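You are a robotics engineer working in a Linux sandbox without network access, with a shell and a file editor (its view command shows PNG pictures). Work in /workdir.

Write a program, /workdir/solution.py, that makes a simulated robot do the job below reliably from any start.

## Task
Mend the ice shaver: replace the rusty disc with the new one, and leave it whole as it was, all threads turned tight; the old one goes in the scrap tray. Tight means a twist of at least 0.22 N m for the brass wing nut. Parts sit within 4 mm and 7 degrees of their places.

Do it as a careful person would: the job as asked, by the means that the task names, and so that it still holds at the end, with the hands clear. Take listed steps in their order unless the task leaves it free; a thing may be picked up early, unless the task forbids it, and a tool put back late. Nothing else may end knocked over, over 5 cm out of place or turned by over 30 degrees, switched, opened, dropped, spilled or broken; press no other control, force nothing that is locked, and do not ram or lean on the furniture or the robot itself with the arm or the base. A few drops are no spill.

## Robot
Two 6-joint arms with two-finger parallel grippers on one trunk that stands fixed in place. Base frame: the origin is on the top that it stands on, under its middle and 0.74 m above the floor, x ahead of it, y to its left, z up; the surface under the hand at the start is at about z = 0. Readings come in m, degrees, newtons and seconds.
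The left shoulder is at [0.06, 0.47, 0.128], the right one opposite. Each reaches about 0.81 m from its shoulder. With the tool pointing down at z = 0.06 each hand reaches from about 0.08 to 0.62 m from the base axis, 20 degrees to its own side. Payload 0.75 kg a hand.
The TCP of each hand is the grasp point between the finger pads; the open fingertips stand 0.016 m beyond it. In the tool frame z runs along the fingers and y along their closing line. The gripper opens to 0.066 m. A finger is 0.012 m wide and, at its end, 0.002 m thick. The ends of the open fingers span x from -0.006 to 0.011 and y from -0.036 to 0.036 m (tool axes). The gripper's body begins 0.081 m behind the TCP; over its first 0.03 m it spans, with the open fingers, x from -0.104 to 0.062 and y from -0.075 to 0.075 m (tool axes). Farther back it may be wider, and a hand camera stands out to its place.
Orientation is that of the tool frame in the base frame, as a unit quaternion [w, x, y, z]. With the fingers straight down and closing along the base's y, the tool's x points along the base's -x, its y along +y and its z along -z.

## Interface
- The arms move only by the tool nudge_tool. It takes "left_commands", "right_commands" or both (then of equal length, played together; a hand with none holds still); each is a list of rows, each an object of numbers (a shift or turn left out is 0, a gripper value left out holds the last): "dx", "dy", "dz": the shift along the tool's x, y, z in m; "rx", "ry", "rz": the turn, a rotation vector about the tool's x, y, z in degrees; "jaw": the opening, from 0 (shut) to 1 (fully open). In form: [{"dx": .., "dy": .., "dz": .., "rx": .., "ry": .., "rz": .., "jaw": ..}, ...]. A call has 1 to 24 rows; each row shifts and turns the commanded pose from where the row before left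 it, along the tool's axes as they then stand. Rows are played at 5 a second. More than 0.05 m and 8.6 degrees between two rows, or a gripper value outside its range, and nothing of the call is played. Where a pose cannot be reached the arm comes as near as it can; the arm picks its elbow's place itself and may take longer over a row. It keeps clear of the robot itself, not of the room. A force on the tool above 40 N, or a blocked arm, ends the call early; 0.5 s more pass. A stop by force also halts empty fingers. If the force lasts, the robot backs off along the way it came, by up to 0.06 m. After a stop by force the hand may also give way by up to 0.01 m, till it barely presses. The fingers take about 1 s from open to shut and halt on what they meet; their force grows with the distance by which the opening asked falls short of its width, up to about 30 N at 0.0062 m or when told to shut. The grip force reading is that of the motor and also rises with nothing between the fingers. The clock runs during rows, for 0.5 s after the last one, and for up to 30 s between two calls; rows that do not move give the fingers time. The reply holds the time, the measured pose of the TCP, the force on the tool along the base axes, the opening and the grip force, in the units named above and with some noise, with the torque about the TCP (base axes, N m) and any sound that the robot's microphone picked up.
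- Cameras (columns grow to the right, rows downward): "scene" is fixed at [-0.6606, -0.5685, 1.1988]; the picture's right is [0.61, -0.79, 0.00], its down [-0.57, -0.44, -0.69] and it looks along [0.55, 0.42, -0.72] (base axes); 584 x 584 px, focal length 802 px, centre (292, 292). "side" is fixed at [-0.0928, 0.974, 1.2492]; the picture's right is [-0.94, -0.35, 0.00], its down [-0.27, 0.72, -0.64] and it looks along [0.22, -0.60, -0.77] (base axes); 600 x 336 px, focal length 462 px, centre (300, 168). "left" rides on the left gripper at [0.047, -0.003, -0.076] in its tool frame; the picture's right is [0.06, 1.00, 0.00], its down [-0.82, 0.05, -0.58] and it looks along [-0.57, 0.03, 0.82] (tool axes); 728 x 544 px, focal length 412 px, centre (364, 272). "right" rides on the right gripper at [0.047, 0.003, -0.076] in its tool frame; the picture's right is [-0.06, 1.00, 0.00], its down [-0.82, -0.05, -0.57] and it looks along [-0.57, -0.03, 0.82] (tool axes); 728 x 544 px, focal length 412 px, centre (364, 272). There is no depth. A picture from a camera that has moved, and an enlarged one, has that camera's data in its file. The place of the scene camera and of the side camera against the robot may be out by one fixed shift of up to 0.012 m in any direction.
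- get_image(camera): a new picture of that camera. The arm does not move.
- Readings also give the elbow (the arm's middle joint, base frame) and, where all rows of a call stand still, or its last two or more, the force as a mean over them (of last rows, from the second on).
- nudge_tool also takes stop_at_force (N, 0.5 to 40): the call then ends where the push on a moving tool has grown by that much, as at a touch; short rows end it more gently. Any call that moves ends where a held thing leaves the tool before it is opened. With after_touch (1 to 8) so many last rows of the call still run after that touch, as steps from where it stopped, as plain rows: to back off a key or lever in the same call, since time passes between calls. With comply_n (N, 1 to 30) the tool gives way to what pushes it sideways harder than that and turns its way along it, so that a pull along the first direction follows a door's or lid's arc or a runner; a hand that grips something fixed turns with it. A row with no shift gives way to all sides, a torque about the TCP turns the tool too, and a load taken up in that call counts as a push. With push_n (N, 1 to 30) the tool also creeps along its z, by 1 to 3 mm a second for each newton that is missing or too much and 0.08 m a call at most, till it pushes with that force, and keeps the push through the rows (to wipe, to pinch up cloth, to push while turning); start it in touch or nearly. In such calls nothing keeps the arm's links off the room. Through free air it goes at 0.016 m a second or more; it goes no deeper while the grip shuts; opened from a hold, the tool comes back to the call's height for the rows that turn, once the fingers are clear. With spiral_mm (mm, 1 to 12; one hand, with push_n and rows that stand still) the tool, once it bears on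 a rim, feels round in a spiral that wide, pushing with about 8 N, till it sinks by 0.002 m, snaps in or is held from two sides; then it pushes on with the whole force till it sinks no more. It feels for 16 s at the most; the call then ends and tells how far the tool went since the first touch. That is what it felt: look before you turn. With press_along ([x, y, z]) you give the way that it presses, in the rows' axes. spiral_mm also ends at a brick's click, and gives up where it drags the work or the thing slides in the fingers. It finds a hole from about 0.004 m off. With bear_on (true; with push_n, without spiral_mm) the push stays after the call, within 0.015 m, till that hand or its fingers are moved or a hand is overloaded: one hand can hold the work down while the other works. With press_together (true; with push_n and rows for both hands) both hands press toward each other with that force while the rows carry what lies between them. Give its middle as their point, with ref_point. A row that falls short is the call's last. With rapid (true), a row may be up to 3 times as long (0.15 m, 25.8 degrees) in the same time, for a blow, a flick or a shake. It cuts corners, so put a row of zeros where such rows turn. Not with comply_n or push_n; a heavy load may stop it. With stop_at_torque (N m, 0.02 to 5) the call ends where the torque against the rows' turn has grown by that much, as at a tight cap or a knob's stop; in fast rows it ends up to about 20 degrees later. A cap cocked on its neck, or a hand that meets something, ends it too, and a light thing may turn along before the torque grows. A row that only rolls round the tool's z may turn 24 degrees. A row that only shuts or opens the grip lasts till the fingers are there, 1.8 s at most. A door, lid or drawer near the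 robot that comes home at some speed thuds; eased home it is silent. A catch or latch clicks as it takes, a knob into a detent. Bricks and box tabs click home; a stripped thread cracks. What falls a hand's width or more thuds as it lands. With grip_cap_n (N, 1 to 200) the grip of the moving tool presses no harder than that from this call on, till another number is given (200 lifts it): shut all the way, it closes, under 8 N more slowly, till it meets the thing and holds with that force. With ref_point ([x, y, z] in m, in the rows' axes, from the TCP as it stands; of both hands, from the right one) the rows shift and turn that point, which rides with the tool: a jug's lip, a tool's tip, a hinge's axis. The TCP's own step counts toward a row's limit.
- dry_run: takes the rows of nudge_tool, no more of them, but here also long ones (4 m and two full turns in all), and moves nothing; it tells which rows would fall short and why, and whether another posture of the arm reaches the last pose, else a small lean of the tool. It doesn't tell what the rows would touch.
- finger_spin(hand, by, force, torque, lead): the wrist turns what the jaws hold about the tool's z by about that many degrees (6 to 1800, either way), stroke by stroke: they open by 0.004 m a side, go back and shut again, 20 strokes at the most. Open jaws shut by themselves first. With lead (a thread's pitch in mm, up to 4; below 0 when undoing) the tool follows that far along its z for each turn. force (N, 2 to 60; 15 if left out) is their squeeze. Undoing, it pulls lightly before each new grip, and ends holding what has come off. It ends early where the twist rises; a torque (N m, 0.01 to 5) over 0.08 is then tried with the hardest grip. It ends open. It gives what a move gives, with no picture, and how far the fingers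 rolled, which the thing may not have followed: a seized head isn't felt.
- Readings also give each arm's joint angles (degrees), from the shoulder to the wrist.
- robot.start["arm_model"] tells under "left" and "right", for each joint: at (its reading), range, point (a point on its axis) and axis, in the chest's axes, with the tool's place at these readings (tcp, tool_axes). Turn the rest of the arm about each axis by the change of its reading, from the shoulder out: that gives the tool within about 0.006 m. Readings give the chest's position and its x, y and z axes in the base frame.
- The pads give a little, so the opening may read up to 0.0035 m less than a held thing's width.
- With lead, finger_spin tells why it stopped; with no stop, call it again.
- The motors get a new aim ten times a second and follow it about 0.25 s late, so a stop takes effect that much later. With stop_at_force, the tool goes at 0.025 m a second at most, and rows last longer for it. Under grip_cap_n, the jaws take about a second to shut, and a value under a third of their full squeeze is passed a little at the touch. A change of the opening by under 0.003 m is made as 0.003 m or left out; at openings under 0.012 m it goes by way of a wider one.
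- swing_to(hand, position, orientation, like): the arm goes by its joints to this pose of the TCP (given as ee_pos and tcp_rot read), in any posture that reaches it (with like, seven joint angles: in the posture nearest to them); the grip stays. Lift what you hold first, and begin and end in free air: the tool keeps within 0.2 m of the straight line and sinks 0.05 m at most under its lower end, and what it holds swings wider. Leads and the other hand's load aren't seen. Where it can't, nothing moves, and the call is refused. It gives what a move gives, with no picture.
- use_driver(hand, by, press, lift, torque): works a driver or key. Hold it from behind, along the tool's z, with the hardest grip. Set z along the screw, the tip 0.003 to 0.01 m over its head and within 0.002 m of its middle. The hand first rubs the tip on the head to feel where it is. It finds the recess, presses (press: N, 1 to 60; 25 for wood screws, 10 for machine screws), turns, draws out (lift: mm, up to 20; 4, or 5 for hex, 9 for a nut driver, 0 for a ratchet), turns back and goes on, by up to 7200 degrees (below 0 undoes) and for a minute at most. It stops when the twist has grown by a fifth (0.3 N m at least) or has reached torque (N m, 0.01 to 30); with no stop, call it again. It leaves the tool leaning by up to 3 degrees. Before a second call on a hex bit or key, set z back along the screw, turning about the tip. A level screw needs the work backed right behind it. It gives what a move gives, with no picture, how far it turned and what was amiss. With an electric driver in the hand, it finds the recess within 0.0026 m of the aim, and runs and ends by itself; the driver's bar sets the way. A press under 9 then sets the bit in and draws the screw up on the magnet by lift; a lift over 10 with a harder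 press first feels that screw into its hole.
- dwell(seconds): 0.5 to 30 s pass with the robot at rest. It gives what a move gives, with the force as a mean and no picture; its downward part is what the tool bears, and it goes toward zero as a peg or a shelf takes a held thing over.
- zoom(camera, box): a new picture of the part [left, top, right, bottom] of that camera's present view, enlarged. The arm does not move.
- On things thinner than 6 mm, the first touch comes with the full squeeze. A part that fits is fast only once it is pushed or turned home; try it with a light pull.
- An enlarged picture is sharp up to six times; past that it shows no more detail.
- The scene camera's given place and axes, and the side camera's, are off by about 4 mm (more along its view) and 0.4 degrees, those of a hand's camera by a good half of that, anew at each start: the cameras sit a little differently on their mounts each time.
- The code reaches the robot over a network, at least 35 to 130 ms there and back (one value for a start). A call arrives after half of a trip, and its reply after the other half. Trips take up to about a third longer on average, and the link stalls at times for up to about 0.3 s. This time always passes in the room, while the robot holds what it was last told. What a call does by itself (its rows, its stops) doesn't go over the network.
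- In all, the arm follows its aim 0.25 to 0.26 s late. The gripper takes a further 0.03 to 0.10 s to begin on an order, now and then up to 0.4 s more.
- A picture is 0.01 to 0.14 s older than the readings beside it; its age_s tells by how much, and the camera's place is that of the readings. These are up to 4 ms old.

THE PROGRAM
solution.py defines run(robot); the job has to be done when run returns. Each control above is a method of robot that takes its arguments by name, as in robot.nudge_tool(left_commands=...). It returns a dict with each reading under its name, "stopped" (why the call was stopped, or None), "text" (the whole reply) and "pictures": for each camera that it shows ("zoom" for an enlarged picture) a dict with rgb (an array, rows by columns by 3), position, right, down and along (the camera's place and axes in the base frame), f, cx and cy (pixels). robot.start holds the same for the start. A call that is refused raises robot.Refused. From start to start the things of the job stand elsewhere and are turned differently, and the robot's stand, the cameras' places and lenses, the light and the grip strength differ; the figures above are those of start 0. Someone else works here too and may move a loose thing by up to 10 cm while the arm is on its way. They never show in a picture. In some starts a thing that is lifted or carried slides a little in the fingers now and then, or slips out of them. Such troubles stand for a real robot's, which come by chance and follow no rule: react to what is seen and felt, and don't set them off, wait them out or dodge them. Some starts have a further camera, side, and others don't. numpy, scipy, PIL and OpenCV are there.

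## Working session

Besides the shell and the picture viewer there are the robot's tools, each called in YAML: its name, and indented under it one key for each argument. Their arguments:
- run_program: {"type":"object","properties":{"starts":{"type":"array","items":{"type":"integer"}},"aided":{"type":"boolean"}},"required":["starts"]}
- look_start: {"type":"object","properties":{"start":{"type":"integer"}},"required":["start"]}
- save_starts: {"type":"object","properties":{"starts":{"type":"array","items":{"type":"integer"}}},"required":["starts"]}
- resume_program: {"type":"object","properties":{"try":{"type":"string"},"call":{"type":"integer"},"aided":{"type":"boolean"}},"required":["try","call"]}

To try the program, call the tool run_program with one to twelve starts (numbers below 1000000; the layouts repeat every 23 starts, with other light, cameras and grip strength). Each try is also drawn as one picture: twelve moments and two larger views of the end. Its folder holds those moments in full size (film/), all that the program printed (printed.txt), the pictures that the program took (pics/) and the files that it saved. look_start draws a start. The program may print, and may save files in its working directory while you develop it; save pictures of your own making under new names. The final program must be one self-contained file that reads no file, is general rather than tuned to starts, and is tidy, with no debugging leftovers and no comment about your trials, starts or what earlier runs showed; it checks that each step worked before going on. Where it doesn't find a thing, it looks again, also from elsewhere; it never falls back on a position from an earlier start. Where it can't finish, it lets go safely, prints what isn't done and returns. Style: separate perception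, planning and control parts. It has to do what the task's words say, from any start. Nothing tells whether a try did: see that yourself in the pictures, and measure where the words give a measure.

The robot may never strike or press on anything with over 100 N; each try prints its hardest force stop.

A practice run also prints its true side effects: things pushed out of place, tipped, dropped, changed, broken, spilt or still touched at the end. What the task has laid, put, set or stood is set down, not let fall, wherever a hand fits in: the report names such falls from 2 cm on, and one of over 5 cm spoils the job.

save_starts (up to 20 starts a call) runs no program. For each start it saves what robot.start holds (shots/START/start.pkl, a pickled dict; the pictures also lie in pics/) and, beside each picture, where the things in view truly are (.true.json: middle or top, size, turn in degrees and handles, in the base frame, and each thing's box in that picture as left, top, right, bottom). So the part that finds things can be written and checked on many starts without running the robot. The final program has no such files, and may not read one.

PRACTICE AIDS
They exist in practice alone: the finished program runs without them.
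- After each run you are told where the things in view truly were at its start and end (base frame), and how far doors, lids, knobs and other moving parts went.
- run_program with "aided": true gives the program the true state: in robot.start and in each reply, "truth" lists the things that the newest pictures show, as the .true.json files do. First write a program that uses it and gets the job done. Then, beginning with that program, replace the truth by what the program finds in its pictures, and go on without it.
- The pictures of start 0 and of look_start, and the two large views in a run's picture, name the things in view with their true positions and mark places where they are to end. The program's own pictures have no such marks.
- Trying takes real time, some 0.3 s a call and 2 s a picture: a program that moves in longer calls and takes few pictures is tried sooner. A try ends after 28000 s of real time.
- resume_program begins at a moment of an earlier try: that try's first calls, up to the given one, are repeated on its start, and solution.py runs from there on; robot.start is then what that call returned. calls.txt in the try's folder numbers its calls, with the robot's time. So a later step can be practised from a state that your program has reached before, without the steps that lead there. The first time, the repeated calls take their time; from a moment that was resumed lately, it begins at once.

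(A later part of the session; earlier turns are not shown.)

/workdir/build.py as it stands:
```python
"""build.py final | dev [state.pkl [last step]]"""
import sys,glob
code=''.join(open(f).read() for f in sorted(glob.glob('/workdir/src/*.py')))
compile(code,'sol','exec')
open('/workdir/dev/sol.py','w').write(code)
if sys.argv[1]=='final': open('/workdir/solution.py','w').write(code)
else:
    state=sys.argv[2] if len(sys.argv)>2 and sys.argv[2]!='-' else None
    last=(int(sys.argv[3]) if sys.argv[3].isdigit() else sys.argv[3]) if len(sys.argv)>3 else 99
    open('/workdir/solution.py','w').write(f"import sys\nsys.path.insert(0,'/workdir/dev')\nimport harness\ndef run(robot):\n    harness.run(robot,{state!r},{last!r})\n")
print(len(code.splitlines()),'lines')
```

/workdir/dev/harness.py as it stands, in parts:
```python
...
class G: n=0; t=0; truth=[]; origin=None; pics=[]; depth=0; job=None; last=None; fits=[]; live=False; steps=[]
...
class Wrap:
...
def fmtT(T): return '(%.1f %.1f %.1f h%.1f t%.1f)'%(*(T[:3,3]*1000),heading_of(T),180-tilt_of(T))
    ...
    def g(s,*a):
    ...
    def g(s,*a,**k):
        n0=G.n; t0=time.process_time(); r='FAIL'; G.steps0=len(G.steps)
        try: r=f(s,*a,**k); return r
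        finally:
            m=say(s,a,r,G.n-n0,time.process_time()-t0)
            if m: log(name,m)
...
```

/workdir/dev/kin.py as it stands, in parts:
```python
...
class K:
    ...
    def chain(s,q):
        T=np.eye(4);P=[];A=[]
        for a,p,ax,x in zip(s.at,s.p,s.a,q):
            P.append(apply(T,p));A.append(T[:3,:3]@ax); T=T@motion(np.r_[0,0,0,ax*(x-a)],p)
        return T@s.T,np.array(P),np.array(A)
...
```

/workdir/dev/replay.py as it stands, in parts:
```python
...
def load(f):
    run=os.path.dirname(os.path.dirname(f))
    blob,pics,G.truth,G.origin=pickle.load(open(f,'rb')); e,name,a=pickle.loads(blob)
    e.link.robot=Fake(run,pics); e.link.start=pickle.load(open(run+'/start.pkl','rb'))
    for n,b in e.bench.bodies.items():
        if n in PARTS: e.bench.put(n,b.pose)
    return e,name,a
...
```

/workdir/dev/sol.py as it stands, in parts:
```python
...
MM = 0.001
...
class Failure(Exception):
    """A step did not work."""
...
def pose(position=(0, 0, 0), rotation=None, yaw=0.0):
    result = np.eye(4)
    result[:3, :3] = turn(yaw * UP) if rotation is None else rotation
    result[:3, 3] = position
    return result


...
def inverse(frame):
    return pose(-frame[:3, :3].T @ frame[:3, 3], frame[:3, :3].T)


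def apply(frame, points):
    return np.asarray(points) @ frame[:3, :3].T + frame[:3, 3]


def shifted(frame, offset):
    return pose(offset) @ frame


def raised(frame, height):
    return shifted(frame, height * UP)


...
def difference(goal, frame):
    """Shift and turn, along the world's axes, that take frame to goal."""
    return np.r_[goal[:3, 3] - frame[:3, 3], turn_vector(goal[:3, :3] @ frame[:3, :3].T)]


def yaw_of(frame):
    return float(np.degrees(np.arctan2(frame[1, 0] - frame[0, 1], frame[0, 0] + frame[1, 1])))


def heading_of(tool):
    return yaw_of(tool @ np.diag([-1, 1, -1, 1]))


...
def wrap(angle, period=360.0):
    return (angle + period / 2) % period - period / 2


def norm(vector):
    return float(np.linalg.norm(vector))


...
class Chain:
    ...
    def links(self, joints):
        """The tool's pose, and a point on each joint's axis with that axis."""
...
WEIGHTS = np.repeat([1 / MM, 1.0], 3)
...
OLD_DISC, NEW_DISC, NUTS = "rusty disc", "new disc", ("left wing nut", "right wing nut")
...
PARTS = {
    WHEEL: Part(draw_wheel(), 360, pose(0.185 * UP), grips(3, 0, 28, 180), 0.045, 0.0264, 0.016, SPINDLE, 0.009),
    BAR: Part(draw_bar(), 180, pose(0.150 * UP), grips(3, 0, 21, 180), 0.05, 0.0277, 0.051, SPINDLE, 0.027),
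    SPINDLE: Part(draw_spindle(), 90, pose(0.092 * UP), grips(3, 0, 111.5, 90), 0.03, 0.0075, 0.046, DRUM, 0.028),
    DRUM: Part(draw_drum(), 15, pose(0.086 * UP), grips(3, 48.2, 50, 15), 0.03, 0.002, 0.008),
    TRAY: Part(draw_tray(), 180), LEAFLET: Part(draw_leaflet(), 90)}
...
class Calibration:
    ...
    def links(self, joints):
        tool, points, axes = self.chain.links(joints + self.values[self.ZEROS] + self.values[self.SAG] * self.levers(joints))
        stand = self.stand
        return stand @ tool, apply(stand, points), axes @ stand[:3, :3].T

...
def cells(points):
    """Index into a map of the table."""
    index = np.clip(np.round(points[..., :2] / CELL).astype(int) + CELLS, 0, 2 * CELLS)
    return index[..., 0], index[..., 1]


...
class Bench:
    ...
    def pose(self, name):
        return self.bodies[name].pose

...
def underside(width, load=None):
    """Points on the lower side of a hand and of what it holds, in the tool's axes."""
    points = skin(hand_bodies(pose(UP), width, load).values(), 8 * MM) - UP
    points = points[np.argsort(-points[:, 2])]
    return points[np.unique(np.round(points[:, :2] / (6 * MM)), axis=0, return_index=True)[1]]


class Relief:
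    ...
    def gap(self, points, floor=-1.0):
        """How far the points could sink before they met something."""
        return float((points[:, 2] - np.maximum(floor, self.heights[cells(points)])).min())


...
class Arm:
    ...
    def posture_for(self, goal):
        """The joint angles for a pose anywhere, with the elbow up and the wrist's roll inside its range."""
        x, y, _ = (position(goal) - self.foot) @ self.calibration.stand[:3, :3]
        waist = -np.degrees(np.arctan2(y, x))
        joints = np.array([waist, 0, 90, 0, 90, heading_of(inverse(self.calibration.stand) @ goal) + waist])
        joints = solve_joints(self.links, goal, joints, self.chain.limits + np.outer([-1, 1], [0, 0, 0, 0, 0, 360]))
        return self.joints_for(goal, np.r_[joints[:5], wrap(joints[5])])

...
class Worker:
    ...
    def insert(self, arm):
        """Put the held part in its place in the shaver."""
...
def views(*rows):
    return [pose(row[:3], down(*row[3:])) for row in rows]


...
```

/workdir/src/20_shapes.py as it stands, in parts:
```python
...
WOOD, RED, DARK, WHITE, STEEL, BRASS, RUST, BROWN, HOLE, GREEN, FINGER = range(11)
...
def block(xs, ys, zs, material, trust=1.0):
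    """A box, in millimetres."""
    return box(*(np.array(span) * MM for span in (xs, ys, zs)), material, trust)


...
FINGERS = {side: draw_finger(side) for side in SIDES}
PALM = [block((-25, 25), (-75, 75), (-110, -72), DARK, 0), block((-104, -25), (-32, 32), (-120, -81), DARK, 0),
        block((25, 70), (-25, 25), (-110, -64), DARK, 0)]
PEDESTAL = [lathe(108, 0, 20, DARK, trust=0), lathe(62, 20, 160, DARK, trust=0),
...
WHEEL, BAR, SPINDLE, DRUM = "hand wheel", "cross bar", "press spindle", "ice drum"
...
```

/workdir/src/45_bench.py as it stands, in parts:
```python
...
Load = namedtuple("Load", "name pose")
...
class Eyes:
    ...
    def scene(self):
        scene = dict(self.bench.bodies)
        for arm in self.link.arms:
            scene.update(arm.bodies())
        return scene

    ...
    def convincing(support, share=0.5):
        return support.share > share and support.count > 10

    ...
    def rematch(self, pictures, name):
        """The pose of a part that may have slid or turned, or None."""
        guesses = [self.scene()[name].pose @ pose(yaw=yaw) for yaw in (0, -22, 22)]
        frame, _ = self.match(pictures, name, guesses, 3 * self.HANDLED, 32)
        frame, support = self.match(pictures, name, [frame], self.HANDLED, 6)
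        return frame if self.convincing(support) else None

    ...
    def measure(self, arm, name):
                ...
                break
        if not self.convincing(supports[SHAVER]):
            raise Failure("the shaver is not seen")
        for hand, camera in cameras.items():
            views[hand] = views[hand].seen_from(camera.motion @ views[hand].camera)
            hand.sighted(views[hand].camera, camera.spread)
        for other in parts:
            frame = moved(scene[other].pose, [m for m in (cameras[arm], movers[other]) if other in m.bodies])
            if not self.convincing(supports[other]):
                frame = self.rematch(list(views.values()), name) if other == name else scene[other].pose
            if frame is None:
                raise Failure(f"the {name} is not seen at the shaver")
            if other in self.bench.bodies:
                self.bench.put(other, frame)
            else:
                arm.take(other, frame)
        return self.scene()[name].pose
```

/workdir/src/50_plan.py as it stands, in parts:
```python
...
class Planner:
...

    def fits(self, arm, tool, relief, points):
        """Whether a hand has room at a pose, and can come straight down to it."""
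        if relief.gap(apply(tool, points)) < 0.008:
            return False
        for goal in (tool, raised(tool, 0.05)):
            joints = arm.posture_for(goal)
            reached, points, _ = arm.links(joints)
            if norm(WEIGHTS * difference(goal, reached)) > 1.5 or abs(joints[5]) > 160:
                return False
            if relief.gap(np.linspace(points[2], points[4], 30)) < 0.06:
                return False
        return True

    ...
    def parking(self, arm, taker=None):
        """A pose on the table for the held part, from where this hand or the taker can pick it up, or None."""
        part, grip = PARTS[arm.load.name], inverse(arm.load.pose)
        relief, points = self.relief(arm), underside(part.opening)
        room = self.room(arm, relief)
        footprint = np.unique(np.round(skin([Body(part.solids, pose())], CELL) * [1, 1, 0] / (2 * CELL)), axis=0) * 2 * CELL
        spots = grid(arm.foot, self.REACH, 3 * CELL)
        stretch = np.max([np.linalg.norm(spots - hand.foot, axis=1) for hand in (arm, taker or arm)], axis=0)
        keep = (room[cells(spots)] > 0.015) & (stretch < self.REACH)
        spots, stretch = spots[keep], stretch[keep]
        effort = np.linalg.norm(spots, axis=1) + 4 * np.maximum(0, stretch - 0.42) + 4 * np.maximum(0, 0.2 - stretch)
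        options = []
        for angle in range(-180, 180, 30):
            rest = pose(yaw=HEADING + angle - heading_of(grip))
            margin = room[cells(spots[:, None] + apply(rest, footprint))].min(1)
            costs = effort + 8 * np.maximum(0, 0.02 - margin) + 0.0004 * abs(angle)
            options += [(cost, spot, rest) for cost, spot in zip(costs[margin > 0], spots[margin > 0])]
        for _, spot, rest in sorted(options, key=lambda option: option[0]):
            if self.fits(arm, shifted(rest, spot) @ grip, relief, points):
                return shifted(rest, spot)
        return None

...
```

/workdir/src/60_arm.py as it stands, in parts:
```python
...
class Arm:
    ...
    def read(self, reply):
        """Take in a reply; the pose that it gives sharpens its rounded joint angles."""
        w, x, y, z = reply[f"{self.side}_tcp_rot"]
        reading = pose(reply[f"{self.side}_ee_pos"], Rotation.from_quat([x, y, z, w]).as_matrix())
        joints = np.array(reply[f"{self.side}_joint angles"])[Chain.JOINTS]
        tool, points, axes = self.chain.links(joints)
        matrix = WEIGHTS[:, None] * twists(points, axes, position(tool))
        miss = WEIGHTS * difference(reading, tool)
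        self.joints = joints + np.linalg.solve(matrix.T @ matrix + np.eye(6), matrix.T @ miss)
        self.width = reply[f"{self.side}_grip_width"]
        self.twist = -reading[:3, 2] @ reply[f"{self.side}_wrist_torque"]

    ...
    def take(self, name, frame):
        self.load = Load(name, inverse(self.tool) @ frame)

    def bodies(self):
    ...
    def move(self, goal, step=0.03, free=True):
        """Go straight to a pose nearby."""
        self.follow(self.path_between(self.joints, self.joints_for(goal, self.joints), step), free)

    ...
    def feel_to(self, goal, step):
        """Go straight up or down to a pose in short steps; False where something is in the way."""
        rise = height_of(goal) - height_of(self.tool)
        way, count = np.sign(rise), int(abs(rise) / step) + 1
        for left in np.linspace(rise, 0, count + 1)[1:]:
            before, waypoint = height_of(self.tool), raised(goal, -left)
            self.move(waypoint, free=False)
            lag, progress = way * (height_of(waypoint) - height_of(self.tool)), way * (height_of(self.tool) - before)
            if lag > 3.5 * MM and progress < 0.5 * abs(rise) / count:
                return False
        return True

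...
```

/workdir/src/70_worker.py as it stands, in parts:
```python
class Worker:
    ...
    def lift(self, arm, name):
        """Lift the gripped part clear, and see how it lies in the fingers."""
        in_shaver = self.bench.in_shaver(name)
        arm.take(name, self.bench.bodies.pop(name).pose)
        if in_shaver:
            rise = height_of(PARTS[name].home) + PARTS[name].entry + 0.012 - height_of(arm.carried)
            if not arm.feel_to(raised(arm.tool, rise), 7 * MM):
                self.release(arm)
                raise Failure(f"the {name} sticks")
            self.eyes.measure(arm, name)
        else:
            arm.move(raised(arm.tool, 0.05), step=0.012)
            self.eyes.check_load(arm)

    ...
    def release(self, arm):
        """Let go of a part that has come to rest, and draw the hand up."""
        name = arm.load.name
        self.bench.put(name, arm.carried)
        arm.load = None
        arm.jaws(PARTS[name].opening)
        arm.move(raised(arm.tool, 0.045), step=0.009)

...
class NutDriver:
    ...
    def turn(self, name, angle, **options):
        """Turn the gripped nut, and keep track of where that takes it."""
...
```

resume_program:
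  try: "019_start3"
  call: 857
  aided: true

```text
start 3: the program ran to its end; ended at 1127 s after 139 calls; force stops 0; side effects: none; picture: runs/020_start3/film.png
truly, at the start (base frame, m): new disc middle [0.18, 0.316, 0.009], turned -58.0 degrees; ice drum middle [0.13, 0.1, 0.112], turned -90.0 degrees; press spindle middle [0.13, 0.1, 0.146], turned -90.0 degrees; cross bar middle [0.13, 0.1, 0.163], turned -90.0 degrees; hand wheel middle [0.13, 0.099, 0.206], turned -90.0 degrees; brass wing nut middle [0.13, 0.178, 0.174], turned -90.0 degrees; brass wing nut middle [0.13, 0.022, 0.173], turned -90.0 degrees; rusty disc middle [0.13, 0.1, 0.091], turned -90.0 degrees; shave tray top [0.21, -0.27, 0.004], turned -90.0 degrees; shaver leaflet middle [0.496, 0.329, 0.133], turned -82.0 degrees; scrap tray middle [0.21, -0.27, 0.011], turned -90.0 degrees
truly, at the end (base frame, m): new disc middle [0.13, 0.1, 0.091], turned -90.0 degrees; ice drum middle [0.13, 0.1, 0.112], turned -89.0 degrees; press spindle middle [0.13, 0.1, 0.147], turned -85.0 degrees; cross bar middle [0.131, 0.099, 0.163], turned -90.0 degrees; hand wheel middle [0.279, 0.18, 0.021], turned -90.0 degrees; brass wing nut middle [0.13, 0.178, 0.174], turned 135.0 degrees; brass wing nut middle [0.015, 0.178, 0.012], turned -112.0 degrees; rusty disc middle [0.211, -0.27, 0.013], turned 90.0 degrees; shave tray top [0.21, -0.27, 0.004], turned -90.0 degrees; scrap tray middle [0.21, -0.27, 0.011], turned -90.0 degrees; shaver leaflet middle [0.496, 0.329, 0.133], turned -82.0 degrees
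7 t0) err(-0.3 -0.4 0.5 y5) dT [-0.2 -0.3  0.0 -0.0  0.0  0.0] dW [-0.0 -0.1 -0.1] | frame 0.86/456 bar 0.90/315 spind 0.84/80 drum 0.98/304 disc 0.85/17 lnut 0.62/146 0.6s
  [ 956  1094] roll 6 (0.6 77.9 183.1 h51.3 t0.2) tw -0.00 lag -0.46 w 52.8 F[ 1.4 -2.1 -0.8]
  [ 957  1094] roll -6 (0.4 78.1 183.1 h45.4 t0.2) tw 0.01 lag -0.28 w 52.8 F[ 0.0 -1.0 -1.1]
  [ 960  1097] steady_twist 0.019
  [ 961  1098] jaws 15.6 (-0.1 78.2 183.2 h45.2 t0.2) F[ 1.0 -2.5  1.1]
  [ 962  1099] roll -10 (-0.1 78.1 183.1 h35.6 t0.2) tw 0.06 lag -0.06 w 15.6 F[-1.4  2.6  0.8]
  [ 963  1100] roll -10 (-0.1 78.1 183.2 h25.5 t0.2) tw 0.04 lag -0.10 w 15.6 F[-2.5  4.4  0.9]
  [ 964  1100] roll -10 (-0.1 78.0 183.2 h15.9 t0.2) tw 0.09 lag 0.37 w 15.6 F[-0.9  0.5 -0.5]
  [ 965  1101] roll -10 (-0.1 78.0 183.2 h5.7 t0.2) tw 0.05 lag 0.12 w 15.6 F[-1.0 -0.1 -0.8]
  [ 966  1102] roll -10 (0.0 77.9 183.2 h-4.7 t0.2) tw -0.03 lag -0.25 w 15.4 F[-1.1  1.6  1.2]
  [ 967  1103] roll -10 (-0.2 77.9 183.2 h-14.2 t0.2) tw 0.06 lag 0.23 w 14.7 F[-0.5  1.4 -0.4]
  [ 968  1104] roll -10 (-0.2 77.9 183.2 h-24.3 t0.3) tw 0.04 lag 0.14 w 14.7 F[-0.1  1.8  0.5]
  [ 969  1104] roll -10 (-0.2 77.9 183.2 h-34.1 t0.3) tw 0.07 lag 0.30 w 14.7 F[ 0.2 -3.6 -0.5]
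  [ 970  1105] roll -10 (-0.2 77.9 183.2 h-44.4 t0.3) tw 0.07 lag 0.01 w 14.7 F[-0.6  2.9 -0.3]
  [ 971  1106] roll -10 (-0.3 77.9 183.1 h-53.8 t0.2) tw 0.13 lag 0.58 w 14.7 F[-0.2 -2.3  0.4]
  [ 972  1106] roll -10 (-0.4 78.0 183.1 h-62.9 t0.3) tw 0.28 lag 1.47 w 15.0 F[-1.0 -0.2  1.3]
  [ 973  1107] roll -4 (-0.4 78.1 183.2 h-66.5 t0.3) tw 0.31 lag 1.84 w 15.0 F[-2.6  0.0  0.1]
  [ 974  1108] roll -4 (-0.5 78.2 183.3 h-70.4 t0.4) tw 0.38 lag 1.92 w 15.0 F[-2.0 -0.1  1.3]
  [ 975  1109] roll -4 (-0.5 78.2 183.3 h-74.2 t0.3) tw 0.44 lag 2.13 w 15.2 F[-2.2  0.7 -0.3]
  [ 978  1111] steady_twist 0.380
  [ 982  1114] measure l left wing nut  (-0.0 78.2 162.4 y44.5 t0.7) true(0 78 162 y-135 t0) err(-0.1 0.3 -0.4 y-0) dT [ 0.1  0.2 -0.7  0.1  0.1  0.1] dW [-0.1  0.1 -0.1] | frame 0.83/673 bar 0.82/379 spind 0.84/142 drum 0.97/354 disc 0.76/19 lnut 0.83/136 0.7s
== 16 fit the right wing nut (call 982, 121 s real)
    no room to grip the right wing nut
  [ 988  1120] feel_to True (-0.2 79.6 268.7 h-75.0 t0.6) F[-0.1 -1.8 -6.0] lagz [ 0.0  0.8  1.8  0.6] Fz [-5.8 -6.4 -5.7 -6.0] xy [ 0.1 -0.9]
    no room to grip the right wing nut
    no room to grip the right wing nut
    no room to grip the right wing nut
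    no room to grip the right wing nut
NOT DONE
```

```bash
cd /workdir && cut -c1-300 runs/020_start3/printed.txt | sed 's/| frame.*disc [0-9./]*/|/' | head -80
```

```text
== 15 fit the left wing nut (call 857, 0 s real)
  [ 860   970] travel l (-90.1 137.5 109.5 h-113.0 t0.2) 2 calls miss [-1.0 -0.9  2.7 -0.8  0.1 -0.2] 0.1s
  [ 861   970] locate l left wing nut True (-90.4 137.7 -0.5 y-22.6 t0.0) true(-90 138 0 y157 t0) err(-0.5 -0.3 -1.3 y0) | lnut 0.99/59 0.2s
  [ 863   973] travel l (-90.5 137.7 49.0 h-112.6 t0.0) 2 calls miss [-1.7 -0.2  1.0 -0.0  0.1  0.0] 0.1s
  [ 864   973] locate l left wing nut True (-90.1 138.1 -0.2 y-22.9 t0.3) true(-90 138 0 y157 t0) err(-0.1 0.0 -1.0 y0) | lnut 0.92/94 0.2s
  [ 866   975] settle 2 [ 0.1  0.0 -0.1  0.0  0.0 -0.5]
  [ 870   978] feel_to True (-89.3 137.9 21.3 h-113.2 t0.3) F[ 0.4 -1.0  5.1] lagz [-0.2 -0.2 -0.4  0.0] Fz [ 5.0  5.2  5.4  5.1] xy [-0.8  0.0]
  [ 871   979] settle 1 [-0.1  0.4 -0.1  0.1  0.2  0.3]
  [ 872   981] jaws 15.8 (-89.7 137.5 19.4 h-113.3 t0.3) F[-1.5 -1.2  1.3]
  [ 874   982] check_load l left wing nut  (-89.8 136.3 54.5 y-22.5 t0.7) true(-90 136 54 y157 t1) err(0.1 0.4 -0.3 y0) grip (-0.1 -0.4 19.2 h-91.0 t0.4) | lnut 0.91/102 0.2s
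  [ 879   997] travel l (0.4 78.2 208.4 h45.0 t0.0) 5 calls miss [ 0.5 -0.1 -1.9  0.5 -0.1 -0.2] 0.2s
  [ 881   997] measure l left wing nut  (-0.6 77.9 190.6 y134.4 t1.3) true(0 78 191 y-45 t0) err(-0.4 0.0 -0.2 y-1) grip (-0.1 -0.1 19.2 h-89.4 t1.1) dT [-0.1 -0.2 -0.5  0.0 -0.1 -0.2] dW [-0.1  0.1  0.2] | lnut 0.85/155 0.6s
  [ 882   999] settle 1 [-0.1 -0.5  0.3  0.1 -0.0 -0.1]
  [ 884   999] measure l left wing nut  (0.2 78.6 172.0 y134.4 t0.7) true(1 78 172 y-45 t0) err(-0.7 0.6 0.2 y-1) grip (-0.1 -0.1 19.5 h-89.2 t0.8) dT [-0.0 -0.1  0.5 -0.0 -0.1  0.2] dW [-0.1 -0.0 -0.1] | lnut 0.85/149 0.6s
  [ 887  1002] settle 3 [-0.1 -0.1  0.0  0.2  0.2 -0.2]
  [ 893  1006] feel_to False (0.5 78.3 188.1 h45.1 t0.2) F[  0.6   1.5  20.1] lagz [ 0.8  0.7 -0.7 -1.9 -3.3 -4.6] Fz [  4.5   8.0   9.1  14.8  17.9  20.1] xy [-0.0 -0.4]
  [ 894  1008] roll -180 (-0.5 77.8 186.6 h-134.8 t0.5) tw -0.03 lag 0.05 w 15.8 F[-1.2  2.3 16.2]
  [ 896  1010] yields False (-0.5 77.8 186.8 h-135.0 t0.5) F[ -1.1  -0.3 -18.5]
  [ 897  1011] roll -1 (-0.5 77.8 186.9 h-135.6 t0.5) tw 0.06 lag 0.19 w 15.8 F[ -0.5  -2.6 -16.3]
  [ 899  1014] roll 181 (0.5 77.9 187.0 h44.8 t0.6) tw -0.01 lag -0.56 w 52.8 F[ 0.9 -0.6  0.3]
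  [ 901  1014] measure l left wing nut  (-0.7 78.4 168.2 y-32.2 t0.3) true(0 78 168 y132 t0) err(-0.7 0.3 0.4 y16) dT [-0.3 -0.3  0.0  0.2 -0.0 -0.2] dW [-0.0  0.1 -0.1] | lnut 0.58/155 0.6s
  [ 902  1016] jaws 15.8 (-0.4 78.2 186.9 h44.4 t0.5) F[-1.5  2.3  1.9]
  [ 903  1019] roll -179 (-0.6 77.6 186.3 h-134.2 t0.4) tw 0.03 lag 0.65 w 15.8 F[-0.1  0.5  0.0]
  [ 905  1022] roll 179 (0.2 77.4 186.5 h44.7 t0.7) tw -0.03 lag -0.63 w 52.8 F[ 1.1 -3.1  2.7]
  [ 907  1024] settle 2 [-0.3  0.1  0.2  0.1  0.1  0.1]
  [ 908  1026] jaws 15.8 (0.0 78.2 186.4 h44.9 t0.2) F[-0.8  2.4  0.2]
  [ 909  1028] roll -180 (-1.0 77.2 185.7 h-134.5 t0.3) tw 0.07 lag 0.34 w 15.8 F[-0.4 -3.5  0.4]
  [ 911  1032] roll 180 (-0.2 77.1 185.8 h45.0 t0.4) tw -0.01 lag -0.42 w 52.8 F[ 0.6 -1.9  0.1]
  [ 912  1032] settle 1 [-0.3  0.1  0.2  0.2  0.2 -0.2]
  [ 913  1034] jaws 15.8 (0.1 78.5 186.2 h45.1 t0.2) F[-0.9  2.5  0.1]
  [ 914  1036] roll -180 (-1.1 77.2 185.7 h-135.1 t0.4) tw 0.06 lag -0.26 w 15.8 F[-1.8 -0.3  0.8]
  [ 916  1040] roll 180 (-0.4 77.4 185.5 h44.8 t0.3) tw -0.01 lag -0.60 w 52.8 F[ 0.1 -1.2 -0.5]
  [ 917  1041] settle 1 [-0.2  0.2  0.2  0.3 -0.1  0.0]
  [ 918  1042] jaws 15.8 (-0.1 78.2 185.7 h44.6 t0.2) F[ 1.5 -2.4  4.1]
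  [ 919  1045] roll -180 (-0.8 77.4 185.1 h-134.3 t0.4) tw 0.04 lag 0.20 w 15.8 F[-0.6 -0.6  0.6]
  [ 921  1048] roll 180 (-0.4 77.6 185.1 h44.8 t0.4) tw -0.05 lag -0.61 w 52.8 F[ 1.2 -2.5  1.4]
  [ 923  1048] measure l left wing nut  (-0.2 78.5 165.3 y-26.9 t1.5) true(0 78 165 y136 t0) err(0.1 0.4 -0.5 y17) dT [ 0.3  0.2  0.0 -0.0  0.1  0.4] dW [-0.0 -0.2 -0.1] | lnut 0.61/148 0.6s
  [ 924  1051] jaws 15.8 (-0.1 77.9 185.0 h45.1 t0.4) F[ 0.0 -1.7  0.6]
  [ 925  1053] roll -180 (0.2 78.2 184.5 h-134.5 t0.4) tw 0.02 lag 0.18 w 15.8 F[ 2.0 -3.1  0.8]
  [ 927  1056] roll 180 (-0.2 79.0 184.8 h44.6 t0.3) tw 0.04 lag -0.62 w 52.8 F[-0.1 -0.1  0.3]
  [ 928  1057] settle 1 [-0.4  0.1  1.0 -0.1 -0.1  0.4]
  [ 929  1059] jaws 15.8 (0.4 78.3 183.5 h44.6 t0.3) F[ 1.1 -2.1  1.8]
  [ 930  1061] roll -180 (-0.4 77.5 183.0 h-134.8 t0.1) tw 0.02 lag 0.10 w 15.8 F[-0.8  2.3 -0.2]
  [ 932  1065] roll 180 (-0.0 77.1 183.1 h44.6 t0.1) tw -0.02 lag -0.75 w 52.8 F[ 0.9 -5.5  2.6]
  [ 933  1066] settle 1 [ 0.2 -0.3  0.3 -0.2  0.0  0.2]
  [ 934  1067] jaws 15.8 (0.2 78.3 183.6 h44.8 t0.2) F[ 0.1  2.6 -0.9]
  [ 935  1069] roll -180 (-0.6 77.6 183.1 h-134.5 t0.1) tw 0.07 lag 0.31 w 15.8 F[ 0.4 -1.3 -1.0]
  [ 937  1073] roll 180 (-0.3 77.4 183.2 h44.5 t0.2) tw -0.02 lag -0.90 w 52.8 F[-0.3 -1.6  0.4]
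  [ 939  1073] measure l left wing nut  (-0.7 78.1 164.2 y-26.7 t0.5) true(0 78 164 y-40 t0) err(-0.8 0.1 0.4 y13) dT [-0.3 -0.1  0.0  0.2 -0.1 -0.3] dW [ 0.1  0.1  0.0] | lnut 0.51/143 0.6s
  [ 940  1074] settle 1 [ 0.2  0.1 -0.1 -0.1  0.2  0.4]
  [ 941  1076] jaws 15.8 (-0.1 78.1 183.9 h44.6 t0.2) F[-0.4  3.3 -0.2]
  [ 942  1078] roll -180 (-0.5 77.7 183.4 h-134.5 t0.2) tw 0.04 lag 0.29 w 15.8 F[-0.3  1.1 -0.3]
  [ 944  1081] roll 180 (0.0 76.9 183.6 h44.8 t0.3) tw 0.01 lag -0.70 w 52.8 F[ 1.4 -5.1  2.7]
  [ 946  1081] measure l left wing nut  (-0.3 78.4 163.6 y-38.7 t1.2) true(0 78 163 y141 t0) err(-0.5 0.2 0.8 y0) dT [ 0.1  0.3  0.1 -0.1  0.1 -0.1] dW [ 0.1 -0.0 -0.0] | 0.86 0.78 0.79 0.49 0.79 /150 1.1s
  [ 949  1085] settle 3 [ 0.1 -0.2 -0.4  0.1  0.1  0.1]
  [ 950  1086] jaws 15.8 (-0.3 78.3 183.3 h44.9 t0.2) F[-0.1 -3.2 -0.4]
  [ 951  1089] roll -180 (-0.4 78.0 182.7 h-134.5 t0.1) tw 0.06 lag 0.29 w 15.6 F[-0.6  0.0 -0.1]
  [ 953  1092] roll 180 (0.5 78.2 182.9 h44.4 t0.2) tw 0.01 lag -1.20 w 52.8 F[-0.3  0.5 -1.9]
  [ 955  1092] measure l left wing nut  (-0.4 77.9 163.3 y-31.9 t1.4) true(0 78 162 y-37 t0) err(-0.3 -0.4 0.5 y5) dT [-0.2 -0.3  0.0 -0.0  0.0  0.0] dW [-0.0 -0.1 -0.1] | lnut 0.62/146 0.6s
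  [ 956  1094] roll 6 (0.6 77.9 183.1 h51.3 t0.2) tw -0.00 lag -0.46 w 52.8 F[ 1.4 -2.1 -0.8]
  [ 957  1094] roll -6 (0.4 78.1 183.1 h45.4 t0.2) tw 0.01 lag -0.28 w 52.8 F[ 0.0 -1.0 -1.1]
  [ 960  1097] steady_twist 0.019
  [ 961  1098] jaws 15.6 (-0.1 78.2 183.2 h45.2 t0.2) F[ 1.0 -2.5  1.1]
  [ 962  1099] roll -10 (-0.1 78.1 183.1 h35.6 t0.2) tw 0.06 lag -0.06 w 15.6 F[-1.4  2.6  0.8]
  [ 963  1100] roll -10 (-0.1 78.1 183.2 h25.5 t0.2) tw 0.04 lag -0.10 w 15.6 F[-2.5  4.4  0.9]
  [ 964  1100] roll -10 (-0.1 78.0 183.2 h15.9 t0.2) tw 0.09 lag 0.37 w 15.6 F[-0.9  0.5 -0.5]
  [ 965  1101] roll -10 (-0.1 78.0 183.2 h5.7 t0.2) tw 0.05 lag 0.12 w 15.6 F[-1.0 -0.1 -0.8]
  [ 966  1102] roll -10 (0.0 77.9 183.2 h-4.7 t0.2) tw -0.03 lag -0.25 w 15.4 F[-1.1  1.6  1.2]
  [ 967  1103] roll -10 (-0.2 77.9 183.2 h-14.2 t0.2) tw 0.06 lag 0.23 w 14.7 F[-0.5  1.4 -0.4]
  [ 968  1104] roll -10 (-0.2 77.9 183.2 h-24.3 t0.3) tw 0.04 lag 0.14 w 14.7 F[-0.1  1.8  0.5]
  [ 969  1104] roll -10 (-0.2 77.9 183.2 h-34.1 t0.3) tw 0.07 lag 0.30 w 14.7 F[ 0.2 -3.6 -0.5]
  [ 970  1105] roll -10 (-0.2 77.9 183.2 h-44.4 t0.3) tw 0.07 lag 0.01 w 14.7 F[-0.6  2.9 -0.3]
  [ 971  1106] roll -10 (-0.3 77.9 183.1 h-53.8 t0.2) tw 0.13 lag 0.58 w 14.7 F[-0.2 -2.3  0.4]
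  [ 972  1106] roll -10 (-0.4 78.0 183.1 h-62.9 t0.3) tw 0.28 lag 1.47 w 15.0 F[-1.0 -0.2  1.3]
  [ 973  1107] roll -4 (-0.4 78.1 183.2 h-66.5 t0.3) tw 0.31 lag 1.84 w 15.0 F[-2.6  0.0  0.1]
  [ 974  1108] roll -4 (-0.5 78.2 183.3 h-70.4 t0.4) tw 0.38 lag 1.92 w 15.0 F[-2.0 -0.1  1.3]
  [ 975  1109] roll -4 (-0.5 78.2 183.3 h-74.2 t0.3) tw 0.44 lag 2.13 w 15.2 F[-2.2  0.7 -0.3]
  [ 978  1111] steady_twist 0.380
  [ 982  1114] measure l left wing nut  (-0.0 78.2 162.4 y44.5 t0.7) true(0 78 162 y-135 t0) err(-0.1 0.3 -0.4 y-0) dT [ 0.1  0.2 -0.7  0.1  0.1  0.1] dW [-0.1  0.1 -0.1] | lnut 0.83/136 0.7s
== 16 fit the right wing nut (call 982, 121 s real)
```

```bash
cd /workdir && cat > /tmp/t.py <<'E'
import sys; sys.path.insert(0,'/workdir/dev')
from harness import *
job,first,G.n,G.origin,start=pickle.load(open('/workdir/runs/020_start3/state_16.pkl','rb')); job.link.start=start
arm=job.left; name=NUTS[1]; part=PARTS[name]; P=job.planner
relief, points = P.relief(arm, without=name), underside(part.opening)
for grip in part.grips:
    tool=job.bench.pose(name)@grip
    w=apply(tool,points); g=w[:,2]-relief.heights[cells(w)]; k=g.argmin()
    print(fmtT(tool),g[k]*1000,w[k]*1000)
    for goal in (tool, raised(tool, 0.05)):
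        joints = arm.posture_for(goal)
        reached, pts, _ = arm.links(joints)
        print(norm(WEIGHTS * difference(goal, reached)),joints,relief.gap(np.linspace(pts[2], pts[4], 30)))
print(arm.chain.limits)
E
python3 /tmp/t.py
```

```text
(-114.9 77.1 19.7 h-111.8 t0.2) -2.477334098959755 [-52.8  29.7  91.4]
2.328879611024097e-09 [ 97.2   2.5 130.2   5.3  46.6 -12.7] 0.36938754924741574
2.453320061616483e-10 [ 97.2  -4.0 126.2   5.2  57.1 -12.6] 0.25464355873271377
(-114.9 77.1 19.7 h68.2 t0.2) -2.477334098959755 [-52.8  29.7  91.4]
2.333039850342469e-09 [  97.2    2.5  130.2    5.3   46.5  167.3] 0.36939274622128543
2.4710991993599834e-10 [ 97.2  -4.0 126.2   5.3  57.0 167.4] 0.25464702287619334
[[-173.5 -102.5    3.5 -173.5 -103.5 -173.5]
 [ 173.5   68.5  176.5  173.5  124.5  173.5]]
```

```bash
cd /workdir && python3 - <<'E'
def sub(f,a,b):
    s=open(f).read(); assert s.count(a)==1,(f,a,s.count(a)); open(f,'w').write(s.replace(a,b))
sub('src/20_shapes.py','''PALM = [block((-25, 25), (-75, 75), (-110, -72), DARK, 0), block((-104, -25), (-32, 32), (-120, -81), DARK, 0),
        block((25, 70), (-25, 25), (-110, -64), DARK, 0)]''','''PALM = [block((-25, 25), (-75, 75), (-110, -79), DARK, 0), block((-104, -25), (-32, 32), (-120, -81), DARK, 0),
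        block((25, 70), (-25, 25), (-110, -64), DARK, 0)]''')
sub('src/50_plan.py','''    def fits(self, arm, tool, relief, points):
        """Whether a hand has room at a pose, and can come straight down to it."""
        if relief.gap(apply(tool, points)) < 0.008:
''','''    def fits(self, arm, tool, relief, points, clearance):
        """Whether a hand has room at a pose, and can come straight down to it."""
        if relief.gap(apply(tool, points)) < clearance:
''')
sub('src/50_plan.py','''        for grip in part.grips:
            if self.fits(arm, self.bench.pose(name) @ grip, relief, points):
                return grip
''','''        for clearance in (8 * MM, 0):
            for grip in part.grips:
                if self.fits(arm, self.bench.pose(name) @ grip, relief, points, clearance):
                    return grip
''')
sub('src/50_plan.py','''            if self.fits(arm, shifted(rest, spot) @ grip, relief, points):
                return shifted(rest, spot)
''','''            place = shifted(rest, spot)
            if self.fits(arm, place @ grip, relief, points, 0.015) and any(
                    self.fits(taker or arm, place @ later, relief, points, 0.015) for later in part.grips):
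                return place
''')
sub('src/60_arm.py','''        self.twist = -reading''','''        self.support = reply[f"{self.side}_force"][2]
        self.twist = -reading''')
sub('src/60_arm.py','''            if lag > 3.5 * MM and progress < 0.5 * abs(rise) / count:''','''            if lag > 3.5 * MM and progress < 0.5 * abs(rise) / count or -way * self.support > 22:''')
sub('src/60_arm.py','''        self.load = Load(name, inverse(self.tool) @ frame)
''','''        """Note where a held part is; the fingers square the spindle's flats better than a picture shows them."""
        if name == SPINDLE:
            frame = frame @ pose(yaw=wrap(heading_of(self.tool) - yaw_of(frame), 90))
        self.load = Load(name, inverse(self.tool) @ frame)
''')
sub('src/70_worker.py','''            if not arm.feel_to(raised(arm.tool, rise), 7 * MM):
                self.release(arm)
                raise Failure(f"the {name} sticks")
''','''            try:
                arm.move(raised(arm.tool, rise), step=3 * MM)
            except Stopped:
                self.release(arm)
                raise
''')
sub('src/70_worker.py','''                arm.load = None
                return self.turn(name, -1)
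''','''                arm.load = None
                return
''')
sub('src/45_bench.py','''            if not self.convincing(supports[other]):
                frame = self.rematch(list(views.values()), name) if other == name else scene[other].pose
''','''            if other == name and not self.convincing(supports[name], 0.7):
                frame = self.rematch(list(views.values()), name)
            elif not self.convincing(supports[other]):
                frame = scene[other].pose
''')
E
python3 build.py dev /workdir/runs/020_start3/state_16.pkl 99; sed -i 's/job.link.start=start$/job.link.start=start\n        for a in job.link.arms: a.read(robot.start)/' dev/harness.py; grep -n "a.read" dev/harness.py
```

```text
1982 lines
105:        for a in job.link.arms: a.read(robot.start)
```

resume_program:
  try: "020_start3"
  call: 982
  aided: true

```text
start 3: the program ran to its end; ended at 1315 s after 177 calls; force stops 0; side effects: none; picture: runs/021_start3/film.png
truly, at the start (base frame, m): new disc middle [0.18, 0.316, 0.009], turned -58.0 degrees; ice drum middle [0.13, 0.1, 0.112], turned -90.0 degrees; press spindle middle [0.13, 0.1, 0.146], turned -90.0 degrees; cross bar middle [0.13, 0.1, 0.163], turned -90.0 degrees; hand wheel middle [0.13, 0.099, 0.206], turned -90.0 degrees; brass wing nut middle [0.13, 0.178, 0.174], turned -90.0 degrees; brass wing nut middle [0.13, 0.022, 0.173], turned -90.0 degrees; rusty disc middle [0.13, 0.1, 0.091], turned -90.0 degrees; shave tray top [0.21, -0.27, 0.004], turned -90.0 degrees; shaver leaflet middle [0.496, 0.329, 0.133], turned -82.0 degrees; scrap tray middle [0.21, -0.27, 0.011], turned -90.0 degrees
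truly, at the end (base frame, m): new disc middle [0.13, 0.1, 0.091], turned -90.0 degrees; ice drum middle [0.13, 0.1, 0.112], turned -89.0 degrees; press spindle middle [0.13, 0.1, 0.146], turned -85.0 degrees; cross bar middle [0.131, 0.099, 0.163], turned -90.0 degrees; hand wheel middle [0.13, 0.099, 0.206], turned -89.0 degrees; brass wing nut middle [0.13, 0.178, 0.174], turned 135.0 degrees; brass wing nut middle [0.13, 0.022, 0.174], turned -43.0 degrees; rusty disc middle [0.211, -0.27, 0.013], turned 90.0 degrees; shave tray top [0.21, -0.27, 0.004], turned -90.0 degrees; scrap tray middle [0.21, -0.27, 0.011], turned -90.0 degrees; shaver leaflet middle [0.496, 0.329, 0.133], turned -82.0 degrees
 settle 2 [-0.2 -0.1  0.9  0.1 -0.0 -0.1]
  [1127  1290] measure l hand wheel  (0.6 -0.0 203.1 y-1.0 t0.1) true(1 0 202 y-1 t0) err(-0.4 0.0 -1.7 y-0) grip (0.0 -2.5 28.2 h-90.1 t0.2) dT [ 0.0  0.5 -0.1  0.0 -0.1  0.1] dW [-0.2  0.0 -0.2] | frame 0.87/337 wheel 0.85/656 bar 0.85/228 spind 0.91/102 drum 0.99/284 disc 0.60/10 lnut 0.82/31 rnut 0.88/74 0.8s
  [1128  1292] settle 1 [ 0.2 -0.2 -0.3  0.3 -0.0 -0.0]
  [1134  1296] feel_to True (0.3 -3.2 221.8 h-91.0 t0.1) F[ 1.5 -8.4  3.7] lagz [-1.0 -0.4 -1.3 -0.9  0.3  0.5] Fz [ 2.5  3.8  4.5  3.6  3.6  3.7] xy [ 0.0  0.1]
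  [1137  1297] measure l hand wheel  (0.4 -0.9 193.5 y-1.0 t0.1) true(1 -1 193 y-1 t0) err(-0.6 0.1 -1.2 y0) grip (0.0 -2.5 28.2 h-90.1 t0.3) dT [ 0.1 -0.4 -0.0  0.1  0.0 -0.0] dW [ 0.1 -0.0  0.1] | frame 0.87/334 wheel 0.85/660 bar 0.87/223 spind 0.95/92 drum 0.98/280 disc 0.66/11 lnut 0.67/13 rnut 0.88/75 0.8s
  [1139  1299] settle 2 [-0.3  0.4 -0.0  0.0 -0.1  0.1]
  [1141  1299] measure l hand wheel  (0.2 -0.1 194.1 y-0.1 t0.1) true(1 0 193 y0 t0) err(-0.8 -0.1 -0.7 y-0) grip (0.0 -2.5 28.2 h-90.1 t0.2) dT [-0.1  0.3  0.1 -0.0 -0.0 -0.0] dW [ 0.1 -0.0  0.1] | frame 0.87/335 wheel 0.85/664 bar 0.86/224 spind 0.93/98 drum 0.99/282 disc 0.61/8 lnut 0.74/13 rnut 0.85/72 0.8s
  [1148  1306] feel_to False (0.2 -3.2 213.6 h-89.9 t0.3) F[ 0.8 -7.0 16.6] lagz [-0.3  0.6 -1.1  1.0 -0.9 -2.6 -4.5] Fz [  3.5   4.0   2.6   9.1   5.9  12.6  16.6] xy [-0.2  0.7]
  [1151  1306] measure l hand wheel  (0.2 -0.9 185.4 y0.2 t0.5) true(1 -1 184 y0 t0) err(-0.8 0.2 -1.3 y0) grip (-0.0 -2.5 28.2 h-90.0 t0.2) dT [-0.0  0.1 -0.2 -0.0 -0.0 -0.0] dW [-0.1  0.1 -0.0] | frame 0.86/335 wheel 0.85/671 bar 0.87/190 spind 0.96/95 drum 0.98/275 disc 0.53/10 lnut 1.00/0 rnut 0.90/79 0.8s
  [1155  1310] measure l hand wheel  (-0.2 -0.2 185.2 y0.6 t0.7) true(0 -1 184 y1 t1) err(-0.1 0.6 -1.6 y-0) dT [-0.1 -0.2 -0.1  0.1  0.0 -0.1] dW [ 0.0 -0.1 -0.1] | frame 0.88/348 wheel 0.86/671 bar 0.88/177 spind 0.98/74 drum 0.98/285 disc 0.69/10 lnut 0.87/2 rnut 0.90/85 0.7s
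== 18 check the shaver (call 1155, 169 s real)
  [1157  1315] travel l (30.0 130.0 310.0 h-80.0 t0.0) 2 calls miss [ 0.8 -0.5 -3.1  0.9  0.3 -0.1] 0.1s
  [1159  1315] measure l hand wheel  (-0.1 -0.4 185.2 y0.6 t0.7) true(0 -1 184 y1 t1) err(-0.0 0.4 -1.5 y-0) dT [-0.3 -0.5  0.7  0.1 -0.0 -0.1] dW [ 0.1 -0.1 -0.0] | frame 0.87/593 wheel 0.86/413 bar 0.87/177 spind 0.97/47 drum 0.98/279 disc 0.84/17 lnut 0.79/59 rnut 0.88/76 0.8s
DONE (call 1159, 173 s real, cpu 15)
```

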